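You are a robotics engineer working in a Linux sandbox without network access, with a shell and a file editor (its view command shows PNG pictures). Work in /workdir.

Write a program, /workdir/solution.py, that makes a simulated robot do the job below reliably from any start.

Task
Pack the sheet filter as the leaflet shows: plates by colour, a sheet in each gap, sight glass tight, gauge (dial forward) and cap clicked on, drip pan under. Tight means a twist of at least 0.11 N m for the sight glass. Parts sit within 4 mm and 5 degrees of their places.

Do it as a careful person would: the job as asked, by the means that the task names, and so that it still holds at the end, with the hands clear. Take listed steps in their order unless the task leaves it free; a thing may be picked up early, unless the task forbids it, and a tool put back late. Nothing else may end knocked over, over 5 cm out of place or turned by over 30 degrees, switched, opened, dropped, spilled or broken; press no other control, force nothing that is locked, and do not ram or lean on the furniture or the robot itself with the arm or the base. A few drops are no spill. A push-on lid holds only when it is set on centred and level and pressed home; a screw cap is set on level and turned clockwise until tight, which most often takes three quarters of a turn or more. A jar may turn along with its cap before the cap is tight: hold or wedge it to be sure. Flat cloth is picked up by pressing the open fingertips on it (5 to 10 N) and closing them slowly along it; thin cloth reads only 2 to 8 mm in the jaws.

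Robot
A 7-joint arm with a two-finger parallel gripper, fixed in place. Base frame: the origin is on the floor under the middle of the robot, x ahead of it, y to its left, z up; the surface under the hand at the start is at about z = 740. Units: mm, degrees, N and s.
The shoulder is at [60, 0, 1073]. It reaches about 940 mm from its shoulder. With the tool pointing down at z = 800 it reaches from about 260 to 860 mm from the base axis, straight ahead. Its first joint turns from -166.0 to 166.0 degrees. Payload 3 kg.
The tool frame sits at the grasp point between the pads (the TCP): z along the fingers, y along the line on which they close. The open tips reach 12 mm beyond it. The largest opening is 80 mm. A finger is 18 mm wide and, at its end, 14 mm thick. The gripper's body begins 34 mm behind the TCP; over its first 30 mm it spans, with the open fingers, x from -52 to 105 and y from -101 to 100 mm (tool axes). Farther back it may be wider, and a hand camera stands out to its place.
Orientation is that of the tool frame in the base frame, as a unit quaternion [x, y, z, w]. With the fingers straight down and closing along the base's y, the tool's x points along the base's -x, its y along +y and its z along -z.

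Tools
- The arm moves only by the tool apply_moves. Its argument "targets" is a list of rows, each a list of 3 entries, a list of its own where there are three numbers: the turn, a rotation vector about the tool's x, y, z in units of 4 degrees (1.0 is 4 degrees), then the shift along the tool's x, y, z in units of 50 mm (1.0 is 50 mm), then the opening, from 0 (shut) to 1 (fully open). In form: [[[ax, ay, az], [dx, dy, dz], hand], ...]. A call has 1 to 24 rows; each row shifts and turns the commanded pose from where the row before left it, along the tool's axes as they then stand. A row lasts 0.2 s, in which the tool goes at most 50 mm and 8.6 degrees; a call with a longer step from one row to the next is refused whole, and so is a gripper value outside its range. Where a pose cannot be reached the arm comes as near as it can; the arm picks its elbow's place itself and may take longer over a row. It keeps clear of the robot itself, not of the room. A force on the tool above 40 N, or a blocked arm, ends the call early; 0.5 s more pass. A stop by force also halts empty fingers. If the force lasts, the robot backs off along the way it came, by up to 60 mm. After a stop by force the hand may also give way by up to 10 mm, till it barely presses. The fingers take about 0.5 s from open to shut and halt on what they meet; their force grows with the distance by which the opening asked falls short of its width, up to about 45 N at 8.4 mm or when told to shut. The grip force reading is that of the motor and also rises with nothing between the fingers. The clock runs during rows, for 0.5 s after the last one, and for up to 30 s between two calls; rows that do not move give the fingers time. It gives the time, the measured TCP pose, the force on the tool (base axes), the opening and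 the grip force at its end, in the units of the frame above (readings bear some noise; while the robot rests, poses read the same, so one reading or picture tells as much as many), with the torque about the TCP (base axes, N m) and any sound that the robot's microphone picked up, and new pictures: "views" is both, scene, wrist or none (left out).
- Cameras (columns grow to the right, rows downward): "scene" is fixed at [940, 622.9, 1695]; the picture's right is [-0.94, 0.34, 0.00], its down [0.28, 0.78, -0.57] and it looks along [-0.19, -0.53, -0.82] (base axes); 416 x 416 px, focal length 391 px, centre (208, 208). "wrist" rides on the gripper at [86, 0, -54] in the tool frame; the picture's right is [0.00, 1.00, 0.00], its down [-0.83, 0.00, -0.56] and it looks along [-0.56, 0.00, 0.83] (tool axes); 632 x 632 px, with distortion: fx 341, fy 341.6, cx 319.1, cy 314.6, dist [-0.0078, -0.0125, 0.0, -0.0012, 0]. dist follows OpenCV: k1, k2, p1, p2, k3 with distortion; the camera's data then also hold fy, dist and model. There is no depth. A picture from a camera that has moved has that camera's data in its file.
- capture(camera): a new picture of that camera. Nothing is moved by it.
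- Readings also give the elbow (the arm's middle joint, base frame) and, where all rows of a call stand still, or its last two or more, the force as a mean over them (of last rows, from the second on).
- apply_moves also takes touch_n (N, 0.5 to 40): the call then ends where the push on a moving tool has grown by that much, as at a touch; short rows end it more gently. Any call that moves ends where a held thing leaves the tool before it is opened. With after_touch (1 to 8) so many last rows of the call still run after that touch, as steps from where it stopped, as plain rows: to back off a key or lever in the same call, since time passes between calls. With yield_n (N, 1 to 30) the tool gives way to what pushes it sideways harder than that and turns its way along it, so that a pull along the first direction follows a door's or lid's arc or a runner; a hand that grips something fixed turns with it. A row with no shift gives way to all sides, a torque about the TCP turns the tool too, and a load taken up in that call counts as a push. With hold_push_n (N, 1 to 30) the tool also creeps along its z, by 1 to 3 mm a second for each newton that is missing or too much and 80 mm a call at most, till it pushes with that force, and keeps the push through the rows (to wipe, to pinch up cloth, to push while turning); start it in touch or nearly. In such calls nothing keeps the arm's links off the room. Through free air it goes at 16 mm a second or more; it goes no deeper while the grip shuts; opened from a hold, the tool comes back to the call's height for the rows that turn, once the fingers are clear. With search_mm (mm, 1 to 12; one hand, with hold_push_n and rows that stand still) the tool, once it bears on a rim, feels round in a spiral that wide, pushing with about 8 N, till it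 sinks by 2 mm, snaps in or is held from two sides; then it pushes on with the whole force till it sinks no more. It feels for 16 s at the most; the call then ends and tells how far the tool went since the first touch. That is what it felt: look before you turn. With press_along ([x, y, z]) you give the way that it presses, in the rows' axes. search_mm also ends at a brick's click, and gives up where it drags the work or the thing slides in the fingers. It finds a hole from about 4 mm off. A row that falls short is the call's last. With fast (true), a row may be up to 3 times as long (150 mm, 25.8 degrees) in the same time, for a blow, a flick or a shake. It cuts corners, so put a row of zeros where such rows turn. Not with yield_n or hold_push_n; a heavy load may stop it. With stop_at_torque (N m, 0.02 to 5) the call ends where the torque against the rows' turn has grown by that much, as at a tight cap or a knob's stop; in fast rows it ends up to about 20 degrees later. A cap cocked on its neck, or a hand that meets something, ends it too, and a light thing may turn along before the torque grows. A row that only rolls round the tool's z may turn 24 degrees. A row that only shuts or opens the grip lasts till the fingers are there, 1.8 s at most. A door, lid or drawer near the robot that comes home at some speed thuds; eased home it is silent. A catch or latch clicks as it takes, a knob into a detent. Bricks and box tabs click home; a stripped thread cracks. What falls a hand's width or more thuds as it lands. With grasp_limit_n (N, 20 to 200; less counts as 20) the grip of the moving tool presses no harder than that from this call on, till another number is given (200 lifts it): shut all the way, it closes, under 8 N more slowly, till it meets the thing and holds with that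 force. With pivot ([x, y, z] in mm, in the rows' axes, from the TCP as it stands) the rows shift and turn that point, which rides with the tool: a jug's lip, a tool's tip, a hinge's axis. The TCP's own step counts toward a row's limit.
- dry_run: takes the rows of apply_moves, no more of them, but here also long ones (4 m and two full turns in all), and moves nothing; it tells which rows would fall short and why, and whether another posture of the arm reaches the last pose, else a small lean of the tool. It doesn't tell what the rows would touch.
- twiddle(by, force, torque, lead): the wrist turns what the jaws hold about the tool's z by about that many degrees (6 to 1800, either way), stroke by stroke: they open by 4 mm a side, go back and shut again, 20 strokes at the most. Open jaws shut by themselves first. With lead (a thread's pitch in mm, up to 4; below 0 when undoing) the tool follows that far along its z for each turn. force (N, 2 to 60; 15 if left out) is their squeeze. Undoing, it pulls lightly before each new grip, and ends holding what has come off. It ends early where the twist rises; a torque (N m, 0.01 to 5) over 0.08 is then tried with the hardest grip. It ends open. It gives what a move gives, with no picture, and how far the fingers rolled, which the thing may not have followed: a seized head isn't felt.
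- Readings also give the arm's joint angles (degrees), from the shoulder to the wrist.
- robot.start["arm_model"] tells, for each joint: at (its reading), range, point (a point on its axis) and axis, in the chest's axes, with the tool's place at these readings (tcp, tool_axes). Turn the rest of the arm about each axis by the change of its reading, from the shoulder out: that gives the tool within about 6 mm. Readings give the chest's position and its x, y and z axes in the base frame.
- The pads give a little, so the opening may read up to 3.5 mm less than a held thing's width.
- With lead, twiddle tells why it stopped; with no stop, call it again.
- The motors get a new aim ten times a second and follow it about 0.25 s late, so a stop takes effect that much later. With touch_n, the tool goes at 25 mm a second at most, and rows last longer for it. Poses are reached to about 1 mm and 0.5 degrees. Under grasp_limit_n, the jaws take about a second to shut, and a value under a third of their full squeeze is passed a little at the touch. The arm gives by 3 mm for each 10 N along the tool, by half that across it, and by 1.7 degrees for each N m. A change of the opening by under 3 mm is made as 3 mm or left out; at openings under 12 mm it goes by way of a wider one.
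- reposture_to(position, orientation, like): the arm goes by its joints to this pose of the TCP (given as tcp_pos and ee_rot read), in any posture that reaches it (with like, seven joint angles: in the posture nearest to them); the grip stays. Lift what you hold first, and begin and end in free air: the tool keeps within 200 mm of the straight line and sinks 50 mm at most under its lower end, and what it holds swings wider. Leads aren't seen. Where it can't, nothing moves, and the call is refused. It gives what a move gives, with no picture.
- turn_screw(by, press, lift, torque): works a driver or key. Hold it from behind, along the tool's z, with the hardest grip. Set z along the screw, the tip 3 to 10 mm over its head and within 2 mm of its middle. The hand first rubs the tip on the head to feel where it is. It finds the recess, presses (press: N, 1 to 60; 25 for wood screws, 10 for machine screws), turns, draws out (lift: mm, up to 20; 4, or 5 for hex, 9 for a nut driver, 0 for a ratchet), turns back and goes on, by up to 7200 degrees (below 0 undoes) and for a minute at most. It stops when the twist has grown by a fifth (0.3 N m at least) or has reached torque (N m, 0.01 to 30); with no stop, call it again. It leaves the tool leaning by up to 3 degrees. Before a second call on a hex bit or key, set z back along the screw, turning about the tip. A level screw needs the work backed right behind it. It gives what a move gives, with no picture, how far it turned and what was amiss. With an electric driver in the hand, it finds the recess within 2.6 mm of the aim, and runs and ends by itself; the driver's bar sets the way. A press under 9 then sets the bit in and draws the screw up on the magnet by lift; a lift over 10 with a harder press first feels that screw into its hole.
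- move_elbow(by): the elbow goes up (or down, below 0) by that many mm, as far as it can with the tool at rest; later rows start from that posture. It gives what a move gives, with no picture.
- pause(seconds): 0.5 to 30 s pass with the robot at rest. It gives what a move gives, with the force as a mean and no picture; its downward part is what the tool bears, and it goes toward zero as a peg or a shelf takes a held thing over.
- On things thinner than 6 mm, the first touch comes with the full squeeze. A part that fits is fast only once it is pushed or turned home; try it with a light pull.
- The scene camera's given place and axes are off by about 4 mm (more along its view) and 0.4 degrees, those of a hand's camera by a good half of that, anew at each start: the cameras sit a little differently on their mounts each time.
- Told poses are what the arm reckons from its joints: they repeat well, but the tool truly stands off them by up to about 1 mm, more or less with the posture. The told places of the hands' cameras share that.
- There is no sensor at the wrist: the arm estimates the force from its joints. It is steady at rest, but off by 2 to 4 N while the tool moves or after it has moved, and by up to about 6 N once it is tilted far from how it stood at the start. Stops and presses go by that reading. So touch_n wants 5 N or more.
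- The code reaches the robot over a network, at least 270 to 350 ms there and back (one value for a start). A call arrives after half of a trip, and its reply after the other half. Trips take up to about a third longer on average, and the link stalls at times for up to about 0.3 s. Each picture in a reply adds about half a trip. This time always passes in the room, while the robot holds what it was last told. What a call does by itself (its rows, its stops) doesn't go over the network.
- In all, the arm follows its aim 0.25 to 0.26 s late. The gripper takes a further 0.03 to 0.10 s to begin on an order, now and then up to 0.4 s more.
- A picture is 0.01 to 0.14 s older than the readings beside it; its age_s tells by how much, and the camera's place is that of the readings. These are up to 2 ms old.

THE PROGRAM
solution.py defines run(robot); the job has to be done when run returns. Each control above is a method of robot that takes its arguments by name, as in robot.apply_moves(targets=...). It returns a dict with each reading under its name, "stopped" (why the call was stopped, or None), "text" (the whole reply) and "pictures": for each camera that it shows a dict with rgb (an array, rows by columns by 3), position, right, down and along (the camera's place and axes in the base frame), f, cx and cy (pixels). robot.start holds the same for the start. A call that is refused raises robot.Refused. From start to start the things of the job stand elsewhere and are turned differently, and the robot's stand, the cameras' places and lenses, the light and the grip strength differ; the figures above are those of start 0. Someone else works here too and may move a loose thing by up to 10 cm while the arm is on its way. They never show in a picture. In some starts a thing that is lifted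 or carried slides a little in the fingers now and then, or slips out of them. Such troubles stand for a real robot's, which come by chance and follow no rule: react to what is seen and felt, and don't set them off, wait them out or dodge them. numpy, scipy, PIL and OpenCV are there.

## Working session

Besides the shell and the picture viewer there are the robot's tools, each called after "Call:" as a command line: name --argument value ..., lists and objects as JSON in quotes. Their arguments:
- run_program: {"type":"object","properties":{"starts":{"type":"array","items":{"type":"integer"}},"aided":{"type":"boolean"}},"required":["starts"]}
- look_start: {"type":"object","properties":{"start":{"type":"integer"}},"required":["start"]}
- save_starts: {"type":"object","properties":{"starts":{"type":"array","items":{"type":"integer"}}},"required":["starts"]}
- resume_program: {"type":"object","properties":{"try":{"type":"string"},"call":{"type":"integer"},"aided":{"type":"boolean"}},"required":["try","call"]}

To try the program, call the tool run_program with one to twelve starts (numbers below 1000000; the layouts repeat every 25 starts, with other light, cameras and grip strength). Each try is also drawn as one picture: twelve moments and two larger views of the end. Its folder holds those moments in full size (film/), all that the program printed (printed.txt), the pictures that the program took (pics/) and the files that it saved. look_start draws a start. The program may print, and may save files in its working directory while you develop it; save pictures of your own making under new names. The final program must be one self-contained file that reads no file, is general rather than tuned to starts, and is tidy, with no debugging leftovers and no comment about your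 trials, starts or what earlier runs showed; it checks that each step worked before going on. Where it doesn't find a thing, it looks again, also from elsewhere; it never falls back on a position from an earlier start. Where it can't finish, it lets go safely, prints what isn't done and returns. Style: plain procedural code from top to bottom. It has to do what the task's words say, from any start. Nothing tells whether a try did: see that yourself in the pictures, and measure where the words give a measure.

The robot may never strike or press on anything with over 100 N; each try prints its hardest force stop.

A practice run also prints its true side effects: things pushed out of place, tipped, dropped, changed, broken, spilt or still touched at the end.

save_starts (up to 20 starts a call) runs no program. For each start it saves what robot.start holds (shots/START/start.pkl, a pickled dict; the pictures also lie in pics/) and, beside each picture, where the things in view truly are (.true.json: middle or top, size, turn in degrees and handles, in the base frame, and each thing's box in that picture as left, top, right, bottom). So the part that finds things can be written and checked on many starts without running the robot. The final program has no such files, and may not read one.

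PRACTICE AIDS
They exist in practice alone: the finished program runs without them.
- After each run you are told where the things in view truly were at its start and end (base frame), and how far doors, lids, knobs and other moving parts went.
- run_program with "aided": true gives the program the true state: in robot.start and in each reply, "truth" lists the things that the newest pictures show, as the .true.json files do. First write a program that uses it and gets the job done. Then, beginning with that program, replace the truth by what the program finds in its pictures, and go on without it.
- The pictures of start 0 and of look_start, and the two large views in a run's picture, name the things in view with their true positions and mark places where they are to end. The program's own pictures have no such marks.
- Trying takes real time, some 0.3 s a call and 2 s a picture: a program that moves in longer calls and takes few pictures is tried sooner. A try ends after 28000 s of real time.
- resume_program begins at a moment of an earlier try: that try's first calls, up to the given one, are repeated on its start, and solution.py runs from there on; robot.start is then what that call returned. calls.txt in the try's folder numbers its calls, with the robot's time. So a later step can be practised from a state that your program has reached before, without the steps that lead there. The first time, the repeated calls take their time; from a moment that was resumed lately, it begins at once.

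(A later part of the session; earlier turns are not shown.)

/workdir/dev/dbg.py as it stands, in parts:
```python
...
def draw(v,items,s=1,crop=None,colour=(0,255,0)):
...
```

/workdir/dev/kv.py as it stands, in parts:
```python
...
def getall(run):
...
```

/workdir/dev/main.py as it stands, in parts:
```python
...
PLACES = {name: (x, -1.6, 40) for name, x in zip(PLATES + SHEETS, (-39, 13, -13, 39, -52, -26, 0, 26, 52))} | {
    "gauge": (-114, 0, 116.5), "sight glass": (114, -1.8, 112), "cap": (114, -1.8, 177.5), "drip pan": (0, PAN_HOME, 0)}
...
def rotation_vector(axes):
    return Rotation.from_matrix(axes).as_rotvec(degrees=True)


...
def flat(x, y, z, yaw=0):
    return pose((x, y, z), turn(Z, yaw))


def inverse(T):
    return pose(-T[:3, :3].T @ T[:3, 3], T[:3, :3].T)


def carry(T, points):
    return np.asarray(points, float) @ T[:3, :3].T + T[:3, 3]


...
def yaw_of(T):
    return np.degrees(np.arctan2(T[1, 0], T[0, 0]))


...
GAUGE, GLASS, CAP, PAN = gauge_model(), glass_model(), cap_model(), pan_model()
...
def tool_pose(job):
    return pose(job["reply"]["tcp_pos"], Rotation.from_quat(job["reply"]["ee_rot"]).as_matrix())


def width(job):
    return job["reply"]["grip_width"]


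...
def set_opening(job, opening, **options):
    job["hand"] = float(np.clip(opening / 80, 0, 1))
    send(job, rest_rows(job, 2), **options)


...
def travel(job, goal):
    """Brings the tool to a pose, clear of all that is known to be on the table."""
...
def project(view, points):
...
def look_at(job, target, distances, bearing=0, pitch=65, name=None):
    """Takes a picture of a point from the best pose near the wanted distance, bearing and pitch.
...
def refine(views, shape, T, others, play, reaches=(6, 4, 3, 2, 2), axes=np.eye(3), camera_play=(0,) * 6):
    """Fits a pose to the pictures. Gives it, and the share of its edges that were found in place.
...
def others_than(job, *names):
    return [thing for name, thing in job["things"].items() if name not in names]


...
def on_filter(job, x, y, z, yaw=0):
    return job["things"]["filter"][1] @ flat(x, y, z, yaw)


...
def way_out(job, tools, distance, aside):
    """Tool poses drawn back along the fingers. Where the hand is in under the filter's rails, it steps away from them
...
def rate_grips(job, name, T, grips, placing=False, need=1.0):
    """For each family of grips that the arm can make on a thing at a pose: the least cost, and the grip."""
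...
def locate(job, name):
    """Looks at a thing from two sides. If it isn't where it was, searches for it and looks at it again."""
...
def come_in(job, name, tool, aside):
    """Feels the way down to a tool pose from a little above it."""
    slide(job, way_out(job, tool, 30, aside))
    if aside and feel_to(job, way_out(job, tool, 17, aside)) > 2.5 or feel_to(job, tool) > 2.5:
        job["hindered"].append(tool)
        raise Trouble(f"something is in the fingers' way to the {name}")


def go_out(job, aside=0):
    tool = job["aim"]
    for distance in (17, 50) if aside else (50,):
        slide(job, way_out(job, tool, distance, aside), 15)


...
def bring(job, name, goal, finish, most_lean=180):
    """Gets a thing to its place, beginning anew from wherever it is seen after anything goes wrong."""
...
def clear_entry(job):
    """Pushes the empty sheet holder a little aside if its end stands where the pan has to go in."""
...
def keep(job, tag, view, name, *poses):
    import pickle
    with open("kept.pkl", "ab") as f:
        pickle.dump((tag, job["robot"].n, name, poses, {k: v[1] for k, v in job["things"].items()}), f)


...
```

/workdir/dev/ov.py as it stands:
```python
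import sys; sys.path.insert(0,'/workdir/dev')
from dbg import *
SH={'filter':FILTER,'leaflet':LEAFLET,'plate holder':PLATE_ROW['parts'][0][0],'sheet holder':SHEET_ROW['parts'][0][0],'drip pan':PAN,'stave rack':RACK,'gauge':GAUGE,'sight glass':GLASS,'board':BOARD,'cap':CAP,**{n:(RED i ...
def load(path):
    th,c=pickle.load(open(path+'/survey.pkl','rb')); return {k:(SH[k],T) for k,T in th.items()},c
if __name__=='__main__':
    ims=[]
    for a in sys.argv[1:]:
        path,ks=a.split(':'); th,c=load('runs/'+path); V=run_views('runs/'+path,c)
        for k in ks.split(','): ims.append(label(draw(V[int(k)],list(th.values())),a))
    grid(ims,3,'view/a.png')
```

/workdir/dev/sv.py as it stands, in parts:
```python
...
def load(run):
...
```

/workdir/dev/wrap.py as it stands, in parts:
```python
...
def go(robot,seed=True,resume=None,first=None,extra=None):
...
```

```bash
cd /workdir; cat dev/src/d_motion.py dev/src/e_pictures.py | head -240; cat dev/sv.py
```

```text
# ---------------------------------------------------------------- moving

def tool_pose(job):
    return pose(job["reply"]["tcp_pos"], Rotation.from_quat(job["reply"]["ee_rot"]).as_matrix())


def width(job):
    return job["reply"]["grip_width"]


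def send(job, rows, **options):
    job["reply"] = job["robot"].apply_moves(targets=rows, **options)
    job["clicked"] |= "snap" in str(job["reply"].get("heard"))
    if job["reply"]["stopped"]:
        job["aim"] = tool_pose(job)
        if any(word in job["reply"]["stopped"] for word in ("blocked", "limit")):
            raise Trouble(f"the arm ran into something ({job['reply']['stopped']})")
    return job["reply"]["stopped"]


def rest_rows(job, count):
    return [[[0, 0, 0], [0, 0, 0], job["hand"]]] * count


def line_rows(job, start, goal, step, swing=8.0):
    """Rows along the straight line between two tool poses."""
    distance, angle = apart(start, goal)
    count = int(max(distance / step, angle / swing)) + 1
    stops = [between(start, goal, k / count) for k in range(count + 1)]
    moves = [inverse(a) @ b for a, b in zip(stops, stops[1:])]
    return [[(rotation_vector(m[:3, :3]) / 4).tolist(), (m[:3, 3] / 50).tolist(), job["hand"]] for m in moves]


def slide(job, goal, step=30.0, **options):
    """Moves the tool along a straight line. Gives the reason if it was stopped."""
    rows, job["aim"] = line_rows(job, job["aim"], goal, step), goal
    for k in range(0, len(rows), 24):
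        stopped = send(job, rows[k:k + 24], **options)
        if stopped:
            return stopped
    return None


def set_opening(job, opening, **options):
    job["hand"] = float(np.clip(opening / 80, 0, 1))
    send(job, rest_rows(job, 2), **options)


def has_hold(job, thickness):
    return max(0.8, thickness - 4.5) < width(job) < thickness + 3


def feel_to(job, goal, force=8):
    """Moves straight to a pose unless something is in the way. Gives the distance that is left.

    The force reading drifts, so a touch counts only if it comes again at the same place."""
    start, last = job["aim"], np.inf
    for _ in range(8):
        if not slide(job, goal, 10, touch_n=force):
            return 0.0
        left = apart(tool_pose(job), goal)[0]
        if left < 2.5 or abs(left - last) < 2 or job["held"] and not has_hold(job, job["held"]["thickness"]):
            break
        last = left
        slide(job, between(goal, start, min(1, (left + 4) / apart(start, goal)[0])))
    return left


def back_off(job):
    """Moves the empty hand a short way, to where it has the most room."""
    here, ways = tool_pose(job), unit(np.mgrid[-1:2, -1:2, -1:2].reshape(3, -1).T)
    poses = np.array([pose(distance * way) @ here for way in ways for distance in (8, 16, 24, 32)])
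    joints, reached = solve_joints(job["arm"], poses, np.tile(job["reply"]["joint angles"], (len(poses), 1)), 14)
    room = np.where(reached, clearance(job, joints, width(job)), -np.inf).reshape(-1, 4)
    merit = np.minimum(room, 20).mean(1) + room.min(1).clip(None, 0) - ways @ here[:3, 2]
    job["aim"] = here
    feel_to(job, poses[4 * merit.argmax() + 3], 15)


def carried_points(job):
    """Points on the held thing, in the tool frame."""
    if not job["held"]:
        return None
    corners, edges = job["held"]["shape"]["corners"], job["held"]["shape"]["at"]
    return carry(job["held"]["pose"], np.vstack([corners[::1 + len(corners) // 40], edges[:50]]))


def spare_room(job, route):
    """By how much each place of a route is wider than wanted; less is wanted near the route's ends."""
    joints = np.vstack([np.linspace(a, b, int(np.abs(b - a).max() / 1.5) + 3) for a, b in zip(route, route[1:])])
    room = clearance(job, joints, width(job), load=carried_points(job))
    gone = np.r_[0, np.linalg.norm(np.diff(tool_poses(job["arm"], joints)[:, :3, 3], axis=0), axis=1).cumsum()]
    return room - np.minimum(22, np.minimum(room[0] + 0.2 * gone, room[-1] + 0.2 * (gone[-1] - gone)))


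def plan_route(job, goal):
    """Postures by way of which the arm gets to a posture: straight, swung up from the shoulder, or by a detour."""
    start, up, dice = np.array(job["reply"]["joint angles"]), -np.eye(7)[1], np.random.default_rng(0)
    routes = [[start, goal]]
    for lift in (2, 4, 6, 9, 13, 18, 26, 38):
        routes += [[start, (start + goal) / 2 + lift * up, goal], [start, goal + lift * up, goal],
                   [start, start + lift * up, goal], [start, start + lift * up, goal + lift * up, goal]]
    detour = start + np.outer((0, 0.02, 0.1, 0.9, 0.98, 1), goal - start) + np.outer((0, 1, 8, 8, 1, 0), up)
    low, high = job["arm"]["limits"].T
    least, spare = np.inf, None
    for attempt in range(600):
        route = np.array(routes[attempt] if attempt < len(routes) else detour)
        if attempt >= len(routes):
            route[dice.integers(1, 5)] += dice.uniform(0.2, 1.5) * dice.normal(size=7) * (5, 4, 0, 7, 3, 6, 6)
        if not ((low < route) & (route < high)).all():
            continue
        room = spare_room(job, route)
        if room.min() > -3:
            return list(route[1:])
        if attempt >= len(routes) and np.square(np.minimum(room, 0)).sum() < least:
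            detour, least, spare = route, np.square(np.minimum(room, 0)).sum(), room.min()
    if spare is None or spare < -9:
        raise Trouble("there is no free way for the arm")
    return list(detour[1:])


def swing_to(job, joints, goal=None, splits=3):
    """One move by the joints; made in halves if the robot refuses it whole."""
    goal = tool_poses(job["arm"], joints[None])[0] if goal is None else goal
    try:
        job["reply"] = job["robot"].reposture_to(position=goal[:3, 3].tolist(), like=joints.tolist(),
                                                 orientation=Rotation.from_matrix(goal[:3, :3]).as_quat().tolist())
    except job["robot"].Refused as refusal:
        if splits == 0:
            raise Trouble(f"the arm can't get there ({refusal})")
        swing_to(job, (joints + job["reply"]["joint angles"]) / 2, splits=splits - 1)
        return swing_to(job, joints, goal, splits - 1)
    job["aim"] = tool_pose(job) if job["reply"]["stopped"] else goal
    if job["reply"]["stopped"]:
        raise Trouble(f"the arm was stopped on its way ({job['reply']['stopped']})")


def travel(job, goal):
    """Brings the tool to a pose, clear of all that is known to be on the table."""
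    joints, reached = solve_joints(job["arm"], goal[None], plain_postures(job["arm"], goal[None]), 30)
    if not reached[0]:
        raise Trouble("a pose is out of reach")
    route = plan_route(job, joints[0])
    for stop in route:
        swing_to(job, stop, goal if stop is route[-1] else None)

# ---------------------------------------------------------------- pictures

def white_balance(picture):
    """Curves for red, green and blue that undo a strong colour cast, from a picture that shows much of the table.

    They are cut off together, so that what is overexposed looks white."""
    pixels = picture["rgb"][:len(picture["rgb"]) * 3 // 5].reshape(-1, 3) + 3.0
    cast, tones = np.median(np.diff(np.log(pixels)), 0) - (-0.21, -0.25), np.arange(256.0)[:, None]
    if np.abs(cast).max() < 0.22:
        return np.float32(tones * (1, 1, 1))
    gains = np.exp(-np.cumsum([0, *(0.85 * cast)]))
    return np.float32(np.minimum(tones * gains / gains.min(), (255, 235, 215)))


def camera_pose(picture):
    axes = np.array([picture["right"], picture["down"], picture["along"]], float).T
    return pose(picture["position"], Rotation.from_matrix(axes).as_matrix())


def make_view(picture, correction, balance):
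    told, image = camera_pose(picture), cv2.GaussianBlur(balance[picture["rgb"], np.arange(3)], (0, 0), 0.7)
    image *= 190 / np.percentile(image.max(2), 85)
    return dict(told=told, eye=told @ correction, image=image, size=len(image), blind=[],
                focal=np.array([picture["f"], picture.get("fy", picture["f"])]),
                centre=np.array([picture["cx"], picture["cy"]]) - 0.5, distortion=picture.get("dist", [0] * 5))


def finger_shape(opening):
    solids = [box(-22, 22, -104, 104, -110, -32)]
    for s in (-1, 1):
        inner = s * opening / 2
        solids += [box(-10.5, 10.5, inner - s, inner + s * 15.5, -11, 13.5),
                   np.vstack([box(-10.5, 10.5, inner + s * 5, inner + s * 17, -9, -8),
                              box(-13, 13, inner + s * 12, inner + s * 28, -26, -25)]),
                   box(-13, 13, inner + s * 6, inner + s * 28, -40, -23)]
    return make_shape([(None, corners) for corners in solids], 100)


def take_picture(job):
    reply = job["robot"].capture(camera="wrist")
    view = make_view(reply["pictures"]["wrist"], job["correction"], job["balance"])
    view["tool"] = view["told"] @ inverse(job["mount"])
    view["blind"] = [(finger_shape(width(job)), view["tool"])]
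    return view


def project(view, points):
    points, eye = np.asarray(points), view["eye"]
    x, y, depth = eye[:3, :3].T @ (points.reshape(-1, 3) - eye[:3, 3]).T
    x, y = np.clip(np.array([x, y]) / np.maximum(depth, 1), -1.6, 1.6)
    k1, k2, p1, p2, k3 = view["distortion"]
    r = x * x + y * y
    scale = 1 + r * (k1 + r * (k2 + r * k3)) + 2 * (p1 * y + p2 * x)
    pixels = np.array([x * scale + p2 * r, y * scale + p1 * r]).T * view["focal"] + view["centre"]
    return pixels.reshape(points.shape[:-1] + (2,))


def look_at(job, target, distances, bearing=0, pitch=65, name=None):
    """Takes a picture of a point from the best pose near the wanted distance, bearing and pitch.

    The bearing is that of the camera's gaze, counted from the direction in which the arm reaches. Given the name
    of a thing, poses from which other things hide it are avoided. For a point that is out of reach, a nearer one
    has to do."""
    target = np.asarray(target, float)
    outward = np.degrees(np.arctan2(*(target - job["arm"]["point"][0])[1::-1]))
    poses, penalty = [], []
    for rank, distance in enumerate(distances):
        for aside in (0, -20, 20, -45, 45, -75, 75):
            for steeper in (0, -12, 12, -24, -36):
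                gaze = turn(Z, outward + bearing + aside) @ turn(Y, pitch + steeper)
                axes = gaze @ np.array([Y, Z, X]).T @ turn(X, -9)
                poses.append([pose(target - distance * gaze[:, 0], axes) @ inverse(job["mount"])])
                penalty.append(12 * rank + 0.4 * abs(aside) + 0.7 * abs(steeper))
    cost = rate_paths(job, poses, width(job), need=20)[:, 0] + penalty
    if np.isinf(cost.min()):
        nearer = job["arm"]["point"][0] * (1, 1, 0) + turn(Z, outward) @ (600, 0, TABLE + 100) - target
        if np.linalg.norm(nearer) < 60:
            raise Trouble("there is no pose to look from")
        return look_at(job, target + 60 * unit(nearer), distances, bearing, pitch, name)
    for k in np.flatnonzero(np.isfinite(cost)) if name else ():
        shape, T = job["things"][name]
        marks, eye = carry(T, shape["at"][:60]), (poses[k][0] @ job["mount"])[:3, 3]
        seen = ~np.any([hidden(other, place, marks, eye) for other, place in others_than(job, name)], 0)
        cost[k] -= 40 * np.log(seen.mean() + 0.02)
    travel(job, poses[cost.argmin()][0])
    return take_picture(job)

"""helpers: views of a run's calls"""
import sys,pickle; sys.path.insert(0,'/workdir/dev')
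from main import *
import main as M
from rec import read
from ov import SH
np.set_printoptions(suppress=True,precision=2,linewidth=200)
def load(run):
    run='/workdir/runs/'+run; L=[x for x in read(run) if not isinstance(x[2],str)]
    th,cor=pickle.load(open(run+'/survey.pkl','rb')); st=L[0][2]
    mount=inverse(pose(st['tcp_pos'],Rotation.from_quat(st['ee_rot']).as_matrix()))@make_view(st['pictures']['wrist'])['told']
    def view(c):
        v=make_view(L[c][2]['pictures']['wrist'],cor); v['tool']=v['told']@inverse(mount)
        w=[x[2]['grip_width'] for x in L[:c] if 'grip_width' in x[2]][-1]; v['blind']=[(finger_shape(w),v['tool'])]; return v
    return {k:(SH[k],T) for k,T in th.items()},view,L
```

```bash
cd /workdir; cat dev/kv.py; python3 dev/kv.py 047_start1084 | grep gauge; sed -n 336,362p runs/047_start1084/log.txt | cut -c1-200
```

```text
"""kv.py run [idx,...]: list or draw kept fits"""
import sys; sys.path.insert(0,'/workdir/dev')
from ov import *
def kept(path):
    out=[]
    with open(path+'/kept.pkl','rb') as f:
        while True:
            try: out.append(pickle.load(f))
            except EOFError: return out
def getall(run):
    path='/workdir/runs/'+run; th,c=load(path); V=run_views(path,c); L=read(path)
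    # call number ignoring refusals
    n=0; num={}
    for i,(nm,k,r) in enumerate(L):
        if i and not isinstance(r,str): n+=1
        num[i]=n
    for v in V: v['n']=num[v['call']]
    K=kept(path)
    return [(tag,max((v for v in V if v['n']<=n),key=lambda v:v['n']),name,poses,{k:(SH[k],T) for k,T in t.items()}) for tag,n,name,poses,t in K],V
if __name__=='__main__':
    K,V=getall(sys.argv[1])
    if len(sys.argv)==2: print(' | '.join(f"{i}:{k[0][0]} {k[2].replace(' plate','').replace('sheet ','s')} [{k[1]['n']}]" for i,k in enumerate(K)))
    else:
        ims=[label(draw(K[i][1],[(SH[K[i][2]],K[i][3][0])]),f"{i} {K[i][0]} {K[i][2]}") for i in map(int,sys.argv[2].split(','))]
        grid(ims,min(3,len(ims)),'/workdir/view/a.png')
0:c first red [35] | 1:h first red [41] | 2:c first red [48] | 3:c second red [51] | 4:h second red [58] | 5:c second red [65] | 6:c first blue [68] | 7:h first blue [75] | 8:c first blue [82] | 9:c second blue [85] | 10:h second blue [92] | 11:c second blue [99] | 12:c s1 [103] | 13:h s1 [109] | 14:c s1 [120] | 15:c s2 [123] | 16:h s2 [130] | 17:c s2 [141] | 18:c s3 [144] | 19:h s3 [151] | 20:c s3 [162] | 21:c s4 [165] | 22:h s4 [172] | 23:c s4 [183] | 24:c s5 [186] | 25:h s5 [193] | 26:c s5 [204] | 27:c drip pan [209] | 28:c drip pan [212] | 29:h drip pan [223] | 30:c drip pan [230] | 31:c sight glass [237] | 32:c gauge [242] | 33:c gauge [245] | 34:h gauge [253] | 35:c gauge [263] | 36:c sight glass [269] | 37:c sight glass [272] | 38:h sight glass [278] | 39:c sight glass [289] | 40:c sight glass [292] | 41:h sight glass [299] | 42:c sight glass [309] | 43:c cap [315] | 44:c cap [321] | 45:c cap [325] | 46:h cap [331] | 47:c cap [340] | 48:c drip pan [345] | 49:c drip pan [348] | 50:c drip pan [360] | 51:c drip pan [363] | 52:c drip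 pan [375] | 53:c drip pan [378] | 54:c drip pan [385]
  [247] 530.2 apply n3 {'touch_n': 8} [597.2, -233.1, 760.5] F [0.2, -1.6, -0.8] w 64.0 0.0 q [-12, 39, -4, 116, -84, 44, -40]
  [248] 531.6 apply n2  [597.1, -233.1, 760.5] F [-0.3, -0.9, -0.4] w 49.6 27.5 q [-12, 39, -4, 116, -84, 44, -40] mean force: [-0.39, -1.22, -0.37]
took gauge lean 40 drop 0 o64
  [249] 533.0 apply n3  [597.4, -233.3, 805.1] F [-0.7, -1.1, -2.7] w 49.6 26.9 q [-12, 33, -3, 120, -81, 44, -45]
  [250] 534.8 repos n0  [631.0, -240.2, 897.8] F [-0.5, -0.7, -3.0] w 49.6 26.2 q [-12, 24, -4, 120, -81, 44, -45]
  [251] 539.7 repos n0  [663.1, 186.5, 1059.7] F [-0.8, -2.9, -2.4] w 49.4 26.6 q [19, 5, 2, 123, -79, 34, 77]
  [252] 540.9 repos n0  [654.5, 182.6, 961.7] F [-1.7, -1.3, -2.1] w 49.4 26.5 q [19, 14, 2, 123, -80, 34, 78]
  [253] capture wrist
in hand gauge 0.40 [-1.   0.2  0.8] [ 0.8  0.1 -0.7]
  [254] 543.6 apply n1  [652.6, 182.6, 962.1] F [-0.4, -1.9, -2.0] w 49.4 27.1 q [19, 14, 2, 124, -80, 33, 78]
  [255] 544.8 apply n2  [652.9, 182.9, 935.2] F [-1.8, -2.8, -0.1] w 49.4 27.7 q [19, 17, 1, 123, -84, 32, 83]
  [256] 546.2 apply n2 {'touch_n': 7} [652.7, 182.6, 919.3] F [-1.5, -2.3, -1.3] w 49.4 27.2 q [19, 19, 1, 123, -86, 32, 85]
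touches at 2.5
  [257] 548.6 apply n8 {'hold_push_n': 14, 'press_along': [0.5841064334483602, 0.4222712380946555, 0.693185888403855]} [653.4, 183.0, 917.0] F [-2.0, -4.0, 13.6] w 49.4 26.7 q [20, 19, 1, 122, -87, 32
  [258] 551.0 apply n8 {'hold_push_n': 22, 'press_along': [0.5916671165200146, 0.4253313419825137, 0.6848527380074096]} [653.4, 183.0, 915.7] F [-2.8, -5.1, 19.7] w 49.4 26.0 q [20, 20, 1, 122, -87, 3
  [259] 553.4 apply n8 {'hold_push_n': 1, 'press_along': [0.5908919954868086, 0.43065769363111855, 0.6821880976577815]} [653.4, 182.9, 915.7] F [1.1, -4.3, 0.7] w 49.4 27.1 q [20, 20, 1, 122, -86, 33,
  [260] 554.4 apply n1  [653.4, 182.9, 915.7] F [2.2, 0.3, -1.4] w 49.4 26.3 q [20, 20, 1, 122, -86, 33, 86] mean force: [1.32, -2.22, -0.57]
  [261] 555.8 apply n2  [652.5, 183.0, 916.0] F [-1.5, -2.0, -1.7] w 64.3 0.1 q [19, 19, 1, 122, -85, 32, 85] mean force: [-1.12, -2.05, -1.36]
  [262] 557.4 apply n4  [620.9, 199.2, 949.5] F [-0.8, -2.2, -1.9] w 64.3 0.1 q [21, 12, 3, 128, -81, 35, 82]
  [263] capture wrist
confirm1 gauge moved [0.3 0.2] colour 0.66 0.51 [-113.5    0.6  115.1] yaw -0.1 tilt 0.4
off 1.5 0.4
  [264] 559.3 apply n2  [620.9, 199.0, 950.7] F [-1.1, -1.8, -2.4] w 80.0 0.2 q [21, 12, 3, 128, -80, 35, 82] mean force: [-1.02, -1.91, -2.24]
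  [265] 560.6 repos n0  [627.1, 201.5, 992.8] F [-2.4, -2.9, -2.1] w 80.0 0.1 q [21, 8, 3, 128, -80, 35, 82]
  [266] 563.5 repos n0  [715.7, -293.9, 889.4] F [-0.1, 0.1, 0.7] w 80.0 0.1 q [-24, 42, 0, 84, 0, 54, 45]
  [267] capture wrist
  [268] 567.2 repos n0  [719.3, -284.2, 889.8] F [-0.5, 0.1, 0.1] w 80.0 0.1 q [-24, 42, 0, 84, -1, 54, -44]
```

```bash
cd /workdir; cat > /tmp/g1.py <<'E'
import sys; sys.path.insert(0,'/workdir/dev')
from kv import *
K,V=getall('047_start1084')
ims=[]
for i in (33,34,35):
    tag,v,name,poses,th=K[i]; T=poses[0]
    im=draw(v,[(GAUGE,T)]); raw=np.clip(v['image'],0,255).astype(np.uint8)
    c=project(v,carry(T,40*Z)).astype(int); 
    r=150; x0,y0=np.clip(c-r,0,632-2*r)
    ims+= [cv2.resize(np.asarray(raw)[y0:y0+2*r,x0:x0+2*r],(600,600),interpolation=cv2.INTER_CUBIC),cv2.resize(np.asarray(im)[y0:y0+2*r,x0:x0+2*r],(600,600),interpolation=cv2.INTER_CUBIC)]
from PIL import Image
Image.fromarray(np.vstack([np.hstack(ims[0::2]),np.hstack(ims[1::2])])).save('/workdir/view/a.png')
E
python3 /tmp/g1.py; ls shots/0/pics shots/0 | head -20; python3 - <<'E'
import json,glob
f=glob.glob('/workdir/shots/2009/pics/*scene*.true.json')[0]
for t in json.load(open(f)) if isinstance(json.load(open(f)),list) else [json.load(open(f))]:
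    print(str(t)[:600])
E
```

```text
shots/0:
pics
start.pkl

shots/0/pics:
000_scene.json
000_scene.png
000_scene.true.json
000_wrist.json
000_wrist.png
000_wrist.true.json
{'time_s': 0.0, 'things': [{'name': 'inlet plate', 'centre': [733.0, 412.0, 813.0], 'size': [20.0, 152.0, 126.0], 'yaw': -69.0, 'tilt': 0, 'foot_top_z': [750.0, 876.0], 'box': [41, 285, 113, 324]}, {'name': 'outlet plate', 'centre': [769.0, 319.0, 813.0], 'size': [20.0, 152.0, 126.0], 'yaw': -69.0, 'tilt': 0, 'foot_top_z': [750.0, 876.0], 'box': [62, 245, 129, 284]}, {'name': 'inlet plate', 'centre': [751.0, 366.0, 813.0], 'size': [20.0, 152.0, 126.0], 'yaw': -69.0, 'tilt': 0, 'foot_top_z': [750.0, 876.0], 'box': [52, 264, 121, 304]}, {'name': 'outlet plate', 'centre': [787.0, 272.0, 813.0], '
```

View /workdir/view/a.png

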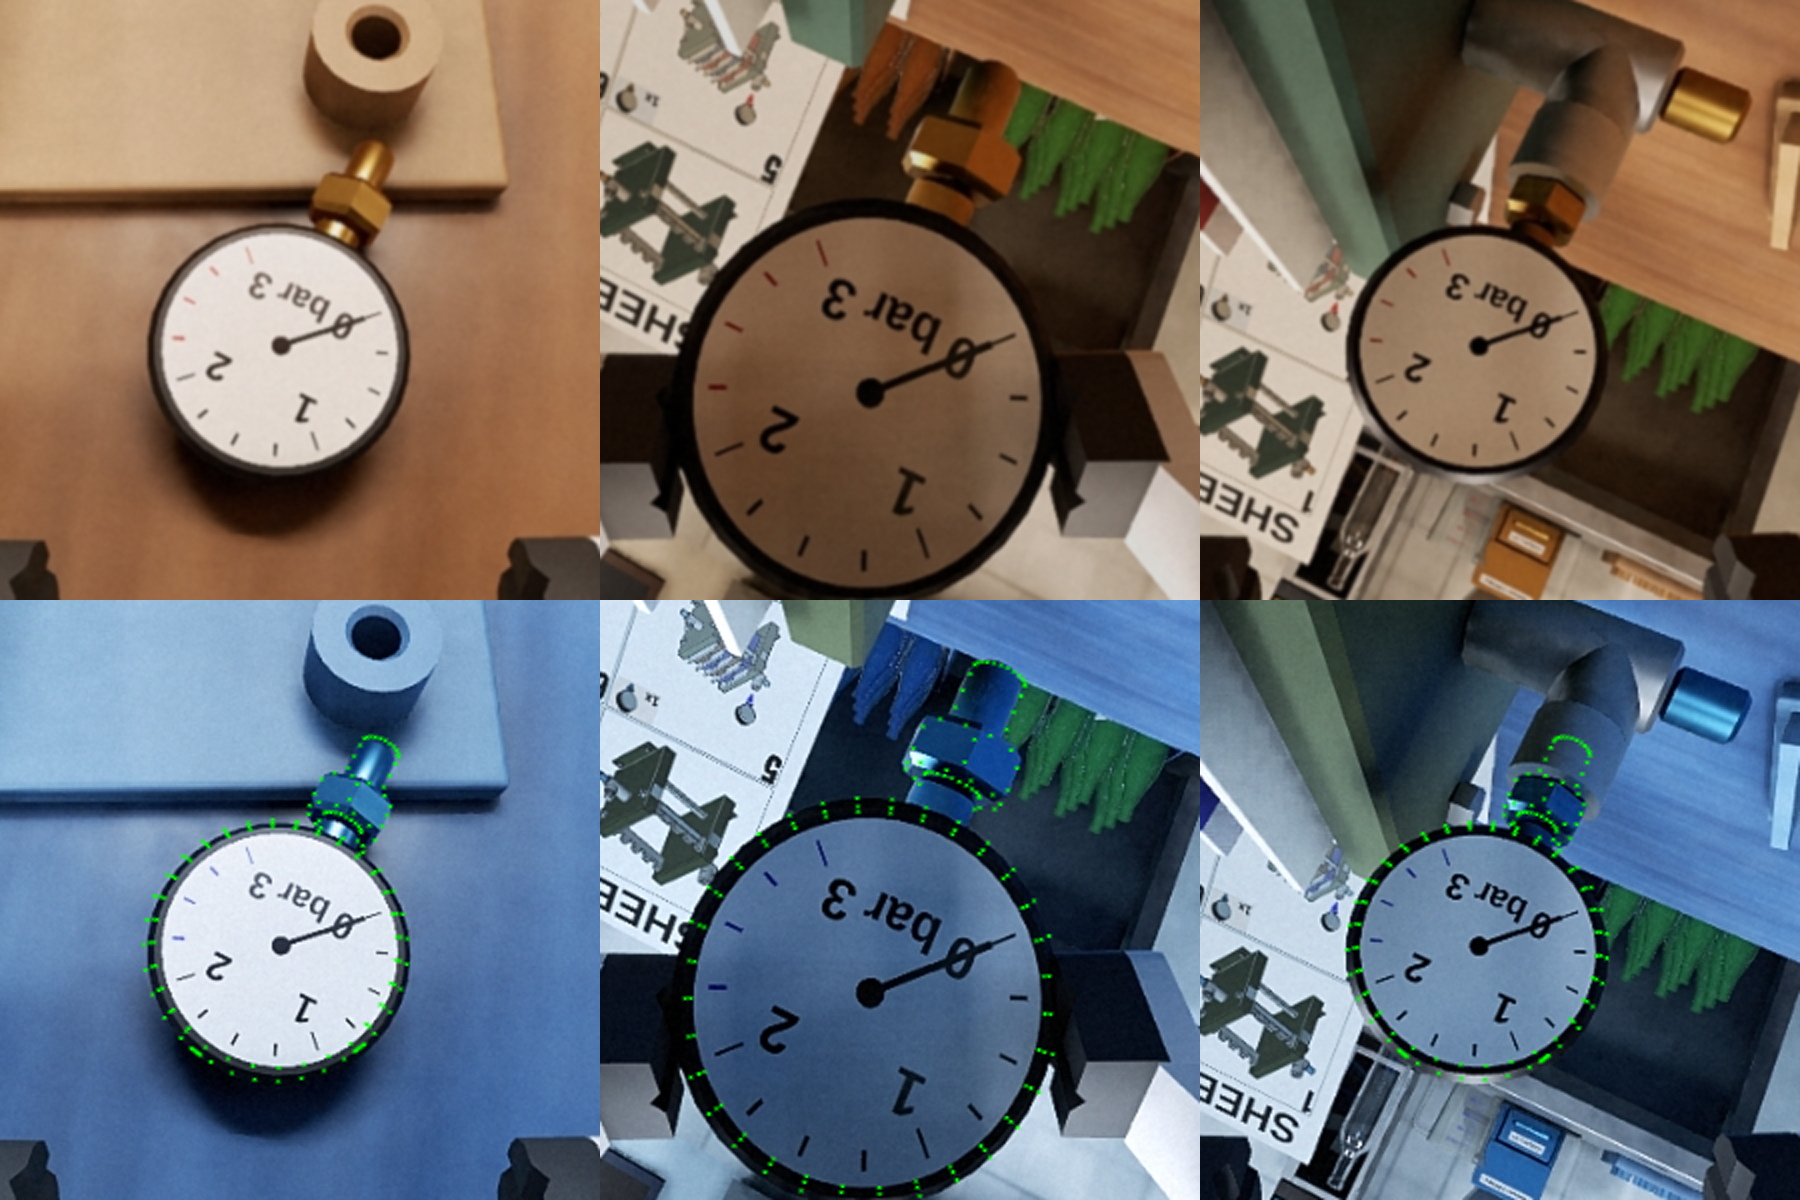

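```bash
cd /workdir; cat dev/src/g_search.py | grep -n "def look_round" -A14; cat > solution.py <<'E'
import sys; sys.path.insert(0,'/workdir/dev')
from wrap import *
import numpy as np
from main import *
def exp(job):
    job['left']=['gauge']
    name='gauge'; goal=on_filter(job,*PLACES[name])
    def measure(tag):
        job['things'][name]=GAUGE,goal
        set_opening(job,80)
        v=look_at(job,carry(goal,52*Z),(130,160,200),pitch=90,name=name)
        for play in ((0.6,)*5+(2,),(1,1,1,1,1,8)):
            T,share=refine([v],GAUGE,goal,others_than(job,name),play,(10,7,4,3,2))
            L=inverse(goal)@T; print(tag,play,round(share,2),L[:3,3].round(1),rotation_vector(L[:3,:3]).round(1))
        keep(job,'confirm',v,name,T,goal)
        job['things'][name]=GAUGE,goal
        locate(job,name); L=inverse(goal)@job['things'][name][1]; print(tag,'locate',L[:3,3].round(1),rotation_vector(L[:3,:3]).round(1))
    measure('before')
    grips=[g for g in GAUGE['grips'] if g['thickness']==22]
    cost,grip=min(rate_grips(job,name,goal,grips).values(),key=lambda w:w[0]); print(cost,grip['lean'])
    set_opening(job,grip['opening']); tool=goal@grip['pose']
    travel(job,way_out(job,tool,50,0)); come_in(job,name,tool,0); set_opening(job,0)
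    print(width(job),job['reply']['wrist_torque'],job['reply']['ft_force'],rotation_vector((inverse(tool)@tool_pose(job))[:3,:3]))
    set_opening(job,40); go_out(job)
    measure('after')
    raise SystemExit
def run(robot):
    try: go(robot,resume=('047_start1084',263),extra=exp)
    except SystemExit: pass
E
sed -n 262,265p runs/047_start1084/calls.txt | cut -c1-150
```

```text
262 557.4 s apply_moves
263 557.7 s capture
264 559.3 s apply_moves
265 560.6 s reposture_to
```

Call:
resume_program --try "047_start1084" --call 263

```text
start 1084: the program ran to its end; ended at 687 s after 66 calls; force stops 1, the hardest at 40 N; side effects: none; picture: runs/048_start1084/film.png
truly, at the start (base frame, mm): inlet plate middle [733.0, 412.0, 813.0], turned -69.0 degrees; outlet plate middle [769.0, 319.0, 813.0], turned -69.0 degrees; inlet plate middle [751.0, 365.0, 813.0], turned -69.0 degrees; outlet plate middle [787.0, 272.0, 813.0], turned -69.0 degrees; filter sheet middle [501.0, 315.0, 810.0], turned -83.0 degrees; filter sheet middle [506.0, 277.0, 810.0], turned -83.0 degrees; filter sheet middle [510.0, 239.0, 810.0], turned -83.0 degrees; filter sheet middle [515.0, 202.0, 810.0], turned -83.0 degrees; filter sheet middle [519.0, 164.0, 810.0], turned -83.0 degrees; drip pan middle [619.0, -124.0, 755.0], turned 73.0 degrees; pressure gauge middle [594.0, -255.0, 752.0], turned -17.0 degrees; sight glass middle [713.0, -287.0, 776.0], turned -79.0 degrees; vent cap middle [736.0, -282.0, 757.0], turned -79.0 degrees; sheet holder middle [510.0, 239.0, 757.0], turned -83.0 degrees
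truly, at the end (base frame, mm): inlet plate middle [660.0, 103.0, 843.0], turned -90.0 degrees; outlet plate middle [660.0, 78.0, 843.0], turned -90.0 degrees; inlet plate middle [661.0, 51.0, 843.0], turned -90.0 degrees; outlet plate middle [659.0, 26.0, 843.0], turned -90.0 degrees; filter sheet middle [661.0, 13.0, 840.0], turned -90.0 degrees; filter sheet middle [661.0, 39.0, 840.0], turned -90.0 degrees; filter sheet middle [660.0, 65.0, 840.0], turned -90.0 degrees; filter sheet middle [660.0, 91.0, 840.0], turned -90.0 degrees; filter sheet middle [661.0, 117.0, 840.0], turned -90.0 degrees; drip pan middle [483.0, 66.0, 755.0], turned -89.0 degrees; pressure gauge middle [592.0, -265.0, 752.0], turned -40.0 degrees; sight glass middle [713.0, -288.0, 776.0], turned -77.0 degrees; vent cap middle [736.0, -283.0, 757.0], turned -77.0 degrees; fittings board middle [658.0, -301.0, 752.0], turned -77.0 degrees; oak stave middle [618.0, -431.0, 800.0], turned -90.0 degrees; oak stave middle [698.0, -431.0, 800.0], turned -90.0 degrees
before (0.6, 0.6, 0.6, 0.6, 0.6, 2) 0.01 [ 0. -0.  0.] [0.  0.  0.1]
before (1, 1, 1, 1, 1, 8) 0.02 [-0.1 -0.6 -0. ] [ 0.5 -0.1 -7.4]
before locate [ -48.  -130.1 -113.1] [  3.8  -2.6 -80.2]
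3.5613055894758356 0
0.0 [-0.01, 0.22, 0.03] [0.9, -0.6, 0.8] [3.14451375e-05 1.62081180e-01 1.39849468e-01]
after (0.6, 0.6, 0.6, 0.6, 0.6, 2) 0.0 [ 0. -0. -0.] [0.  0.  0.1]
after (1, 1, 1, 1, 1, 8) 0.02 [ 0.  -0.1  0. ] [0.  0.  2.1]
after locate [ 474.1  -94.  -102.5] [-86.8 -36.5  42.3]
```

```bash
cd /workdir; cut -c1-190 runs/048_start1084/log.txt | head -90
```

```text
  [1] 558.6 apply n2  [620.7, 199.0, 920.4] F [-1.1, -1.8, -2.5] w 80.0 0.1 q [23, 16, 1, 127, -85, 34, 87] mean force: [-1.13, -1.79, -2.48] stops so far: 1, the hardest at 40 N
  [2] 560.0 repos n0  [628.7, 202.2, 962.2] F [-2.5, -2.5, -1.5] w 80.0 0.1 q [23, 12, 1, 127, -84, 34, 87] stops so far: 1, the hardest at 40 N
  [3] 563.0 repos n0  [714.2, 194.5, 952.3] F [0.8, 0.2, 0.5] w 80.0 0.1 q [16, 52, 0, 55, 0, 99, 0] stops so far: 1, the hardest at 40 N
  [4] capture wrist
  [5] 564.7 apply n2  [714.2, 194.4, 952.3] F [1.1, 0.1, 0.8] w 80.0 0.1 q [16, 52, 0, 55, 0, 99, 0] mean force: [1.08, 0.16, 0.85] stops so far: 1, the hardest at 40 N
  [6] 567.3 repos n0  [670.6, 173.9, 1001.0] F [0.0, -0.2, -0.1] w 80.0 0.1 q [16, 19, 0, 104, 0, 57, 44] stops so far: 1, the hardest at 40 N
  [7] capture wrist
  [8] 571.0 repos n0  [667.2, 188.3, 1001.3] F [0.9, -0.2, 1.0] w 80.0 0.1 q [14, 19, 4, 104, -2, 57, -43] stops so far: 1, the hardest at 40 N
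  [9] capture wrist
confirm2 gauge moved [4.4 7.9] colour 0.14 0.19 [-115.8    1.4  120.3] yaw 7.1 tilt 3.6
  [10] 573.7 repos n0  [672.2, 182.1, 1145.1] F [1.3, 0.0, -0.6] w 80.0 0.2 q [18, 27, -2, 67, 1, 101, 0] stops so far: 1, the hardest at 40 N
  [11] capture wrist
gauge 0.39 [-162.  -130.1    3.4] yaw -80.2 tilt 4.2
  [12] 579.4 repos n0  [541.3, 226.4, 887.7] F [1.0, -1.4, 0.1] w 80.0 0.1 q [28, 14, -3, 131, 2, 35, 43] stops so far: 1, the hardest at 40 N
  [13] capture wrist
  [14] 583.0 repos n0  [534.8, 239.8, 887.8] F [-0.4, -1.5, -0.1] w 80.0 0.0 q [25, 14, 2, 131, -1, 36, -44] stops so far: 1, the hardest at 40 N
  [15] capture wrist
confirm2 gauge moved [1.8 3.5] colour 0.23 0.24 [-162.1 -131.9    3.4] yaw -83.1 tilt 2.4
dial 0.1
  [16] 585.1 apply n2  [534.7, 239.7, 888.1] F [-0.3, -1.6, 0.0] w 46.1 0.1 q [25, 14, 2, 131, -1, 36, -44] mean force: [-0.31, -1.64, 0.05] stops so far: 1, the hardest at 40 N
  [17] 586.8 repos n0  [662.7, 178.7, 960.4] F [-0.3, -0.4, -0.3] w 46.1 0.0 q [15, 20, 2, 108, -1, 52, -73] stops so far: 1, the hardest at 40 N
  [18] 587.8 apply n1  [662.3, 178.4, 941.5] F [0.0, -0.4, 0.6] w 46.1 0.2 q [15, 22, 2, 109, -1, 49, -73] stops so far: 1, the hardest at 40 N
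  [19] 589.8 apply n4 {'touch_n': 8} [661.9, 179.1, 910.2] F [0.7, -0.5, 1.1] w 46.1 0.1 q [15, 25, 2, 109, -1, 46, -72] stops so far: 1, the hardest at 40 N
  [20] 591.2 apply n2  [661.9, 179.2, 910.3] F [0.9, -0.6, 0.8] w 0.0 20.8 q [15, 25, 2, 109, -1, 46, -72] mean force: [0.76, -0.5, 0.92] stops so far: 1, the hardest at 40 N
  [21] 592.5 apply n2  [661.9, 179.2, 910.3] F [0.8, -0.5, 0.9] w 40.0 0.1 q [15, 25, 2, 109, -1, 46, -72] mean force: [0.76, -0.49, 0.91] stops so far: 1, the hardest at 40 N
  [22] 594.2 apply n4  [661.9, 179.0, 960.4] F [0.5, -1.0, -1.1] w 40.0 0.0 q [15, 20, 2, 108, -1, 52, -73] stops so far: 1, the hardest at 40 N
  [23] 595.6 apply n2  [662.0, 179.1, 960.5] F [0.6, -0.9, -1.0] w 80.0 0.0 q [15, 20, 2, 108, -1, 52, -73] mean force: [0.6, -0.92, -0.9] stops so far: 1, the hardest at 40 N
  [24] 598.5 repos n0  [714.0, 195.1, 952.5] F [1.7, 0.0, 0.8] w 80.0 0.1 q [17, 52, 0, 55, 0, 99, 0] stops so far: 1, the hardest at 40 N
  [25] capture wrist
  [26] 600.2 apply n2  [713.9, 194.9, 952.4] F [1.7, 0.0, 0.8] w 80.0 0.1 q [17, 52, 0, 55, 0, 99, 0] mean force: [1.67, 0.01, 0.7] stops so far: 1, the hardest at 40 N
  [27] 602.8 repos n0  [671.2, 174.3, 1001.2] F [1.0, -0.4, -0.2] w 80.0 0.1 q [17, 19, -1, 104, 0, 58, 44] stops so far: 1, the hardest at 40 N
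  [28] capture wrist
  [29] 606.5 repos n0  [666.8, 188.8, 1001.0] F [1.4, -1.3, 0.0] w 80.0 0.2 q [15, 19, 3, 104, -1, 58, -43] stops so far: 1, the hardest at 40 N
  [30] capture wrist
confirm2 gauge moved [1.9 7.1] colour 0.13 0.18 [-114.6    1.7  117.2] yaw 6.4 tilt 3.2
  [31] 609.2 repos n0  [672.9, 182.3, 1145.0] F [1.0, 0.8, -0.3] w 80.0 0.0 q [18, 28, -3, 67, 1, 101, -1] stops so far: 1, the hardest at 40 N
  [32] capture wrist
gauge 0.22 [-184.2 -130.9    4.3] yaw 87.5 tilt 2.7
  [33] 614.6 repos n0  [543.5, 242.4, 936.2] F [0.0, -0.9, -0.1] w 80.0 0.2 q [24, 12, 0, 123, 11, 51, 49] stops so far: 1, the hardest at 40 N
  [34] capture wrist
  [35] 617.3 repos n0  [544.4, 258.2, 937.0] F [0.5, -1.7, 0.4] w 80.0 0.2 q [26, 15, 2, 118, -1, 57, 0] stops so far: 1, the hardest at 40 N
  [36] capture wrist
  [37] 620.0 repos n0  [530.9, 265.9, 936.5] F [1.5, -1.3, 0.1] w 80.0 0.1 q [30, 12, 2, 123, -12, 51, -49] stops so far: 1, the hardest at 40 N
  [38] capture wrist
gauge 0.27 [-119.4  -99.1    7.6] yaw -76.1 tilt 67.5
  [39] 626.5 repos n0  [660.1, 290.2, 1157.1] F [0.4, -0.2, -0.8] w 80.0 0.1 q [27, 20, -2, 78, 1, 81, 32] stops so far: 1, the hardest at 40 N
  [40] capture wrist
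  [41] 629.5 repos n0  [684.5, 233.4, 1158.0] F [0.0, -0.5, -0.1] w 80.0 0.0 q [20, 20, 0, 78, 0, 82, -33] stops so far: 1, the hardest at 40 N
  [42] capture wrist
  [43] 632.6 repos n0  [480.6, 189.2, 1157.9] F [0.8, -0.6, 0.0] w 80.0 0.0 q [22, -18, 2, 125, 1, 73, 34] stops so far: 1, the hardest at 40 N
  [44] capture wrist
  [45] 635.6 repos n0  [502.2, 131.1, 1157.7] F [-0.1, -0.7, -0.3] w 80.0 0.1 q [17, -18, 0, 125, 0, 73, -34] stops so far: 1, the hardest at 40 N
  [46] capture wrist
  [47] 638.7 repos n0  [665.2, 99.5, 1157.3] F [-0.1, -1.0, -0.4] w 80.0 0.0 q [10, 10, -1, 93, 0, 77, 32] stops so far: 1, the hardest at 40 N
  [48] capture wrist
  [49] 641.7 repos n0  [672.1, 37.5, 1157.8] F [0.5, 0.0, -0.2] w 80.0 0.0 q [3, 10, 0, 94, 0, 77, -33] stops so far: 1, the hardest at 40 N
  [50] capture wrist
gauge 0.28 [ -0.1 -76.7  12.5] yaw -179.2 tilt 4.2
  [51] 654.0 repos n0  [510.0, 332.0, 1157.6] F [1.5, -1.7, -0.4] w 80.0 0.0 q [22, 0, 14, 106, 0, 74, 33] stops so far: 1, the hardest at 40 N
  [52] capture wrist
  [53] 657.1 repos n0  [543.4, 278.9, 1157.5] F [0.5, -0.8, 0.3] w 80.0 0.0 q [19, -1, 11, 106, 0, 74, -33] stops so far: 1, the hardest at 40 N
  [54] capture wrist
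  [55] 660.3 repos n0  [517.0, 51.5, 1157.9] F [0.3, -0.9, -0.7] w 80.0 0.0 q [6, -18, 0, 125, 0, 73, 34] stops so far: 1, the hardest at 40 N
  [56] capture wrist
  [57] 663.4 repos n0  [519.6, -10.4, 1157.8] F [0.9, -0.5, 0.5] w 80.0 0.0 q [0, -18, -1, 125, 0, 73, -34] stops so far: 1, the hardest at 40 N
  [58] capture wrist
  [59] 666.5 repos n0  [731.4, 212.9, 1138.6] F [-0.5, -1.0, -0.4] w 80.0 0.1 q [19, 21, 1, 82, -8, 67, 39] stops so far: 1, the hardest at 40 N
  [60] capture wrist
  [61] 669.9 repos n0  [757.2, 100.2, 1139.0] F [0.5, 0.8, 0.6] w 80.0 0.0 q [6, 21, 1, 83, 7, 67, -38] stops so far: 1, the hardest at 40 N
  [62] capture wrist
  [63] 682.6 repos n0  [595.5, -275.2, 856.2] F [0.5, -0.4, 0.5] w 80.0 0.1 q [-26, 27, -1, 116, 1, 38, 44] stops so far: 1, the hardest at 40 N
  [64] capture wrist
  [65] 686.2 repos n0  [602.2, -261.8, 856.4] F [0.5, -1.6, 0.9] w 80.0 0.0 q [-26, 27, 1, 116, -1, 38, -44] stops so far: 1, the hardest at 40 N
  [66] capture wrist
confirm2 gauge moved [0.7 1.2] colour 0.87 0.63 [360.1 -94.   11.7] yaw 50.0 tilt 91.3
dial 22.3
```

```bash
cd /workdir; cat > solution.py <<'E'
import sys; sys.path.insert(0,'/workdir/dev')
from wrap import *
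import wrap
import numpy as np
from main import *
def exp(job):
    job['left']=job['left'][9:]
    name='gauge'; goal=on_filter(job,*PLACES[name])
    clear_entry(job); locate(job,'sight glass'); locate(job,name); bring(job,name,goal,click_on)
    def measure(tag):
        job['things'][name]=GAUGE,goal
        set_opening(job,80)
        v=look_at(job,carry(goal,52*Z),(130,160,200),pitch=90,name=name)
        for play in ((1,1,1,1,1,8),):
            T,share=refine([v],GAUGE,goal,others_than(job,name),play,(10,7,4,3,2))
            L=inverse(goal)@T; print(tag,round(share,2),L[:3,3].round(1),rotation_vector(L[:3,:3]).round(1))
        keep(job,'confirm',v,name,T,goal)
        job['things'][name]=GAUGE,goal
        locate(job,name); L=inverse(goal)@job['things'][name][1]; print(tag,'locate',L[:3,3].round(1),rotation_vector(L[:3,:3]).round(1))
    measure('before')
    grips=[g for g in GAUGE['grips'] if g['thickness']==22]
    cost,grip=min(rate_grips(job,name,goal,grips).values(),key=lambda w:w[0]); print(cost,grip['lean'])
    set_opening(job,grip['opening']); tool=goal@flat(0,0,0,3)@grip['pose']
    travel(job,way_out(job,tool,50,0)); come_in(job,name,tool,0); print(job['reply']['wrist_torque']); set_opening(job,0)
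    print(width(job),job['reply']['wrist_torque'],job['reply']['ft_force'],rotation_vector((inverse(tool)@tool_pose(job))[:3,:3]).round(1))
    set_opening(job,40); go_out(job)
    measure('after')
    print('filter yaw',yaw_of(on_filter(job,0,0,0)))
    raise SystemExit
def run(robot):
    try: go(robot,seed=False,extra=exp)
    except SystemExit: pass
E
grep -n "PLACES =" -A6 dev/src/*.py; grep -n "def look_round" -A12 dev/src/*.py
```

```text
dev/src/a_geometry.py:24:PLACES = {name: (x, -1.6, 40) for name, x in zip(PLATES + SHEETS, (-39, 13, -13, 39, -52, -26, 0, 26, 52))} | {
dev/src/a_geometry.py-25-    "gauge": (-114, 0, 116.5), "sight glass": (114, -1.8, 112), "cap": (114, -1.8, 177.5), "drip pan": (0, PAN_HOME, 0)}
dev/src/a_geometry.py-26-NUDGES = (0, 0), (1.5, 0), (-1.5, 0), (0, 1.5), (0, -1.5)
dev/src/a_geometry.py-27-
dev/src/a_geometry.py-28-
dev/src/a_geometry.py-29-class Trouble(Exception):
dev/src/a_geometry.py-30-    """A step that did not work."""
dev/src/h_survey.py:23:def look_round(job, target, distances, bearings, pitch=65, name=None):
dev/src/h_survey.py-24-    return [look_at(job, target, distances, bearing, pitch, name) for bearing in bearings]
dev/src/h_survey.py-25-
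dev/src/h_survey.py-26-
dev/src/h_survey.py-27-def calibrate(job, views, T, reaches):
dev/src/h_survey.py-28-    """Fits the filter's pose together with the hand camera's seat on its mount."""
dev/src/h_survey.py-29-    T, _ = refine(views, FILTER, T, others_than(job, "filter"), FILTER["play"], reaches,
dev/src/h_survey.py-30-                  camera_play=(3, 3, 5, 0.4, 0.4, 0.4))
dev/src/h_survey.py-31-    job["correction"] = inverse(views[0]["told"]) @ views[0]["eye"]
dev/src/h_survey.py-32-    job["things"]["filter"] = FILTER, T
dev/src/h_survey.py-33-
dev/src/h_survey.py-34-
dev/src/h_survey.py-35-def find_filter(job):
```

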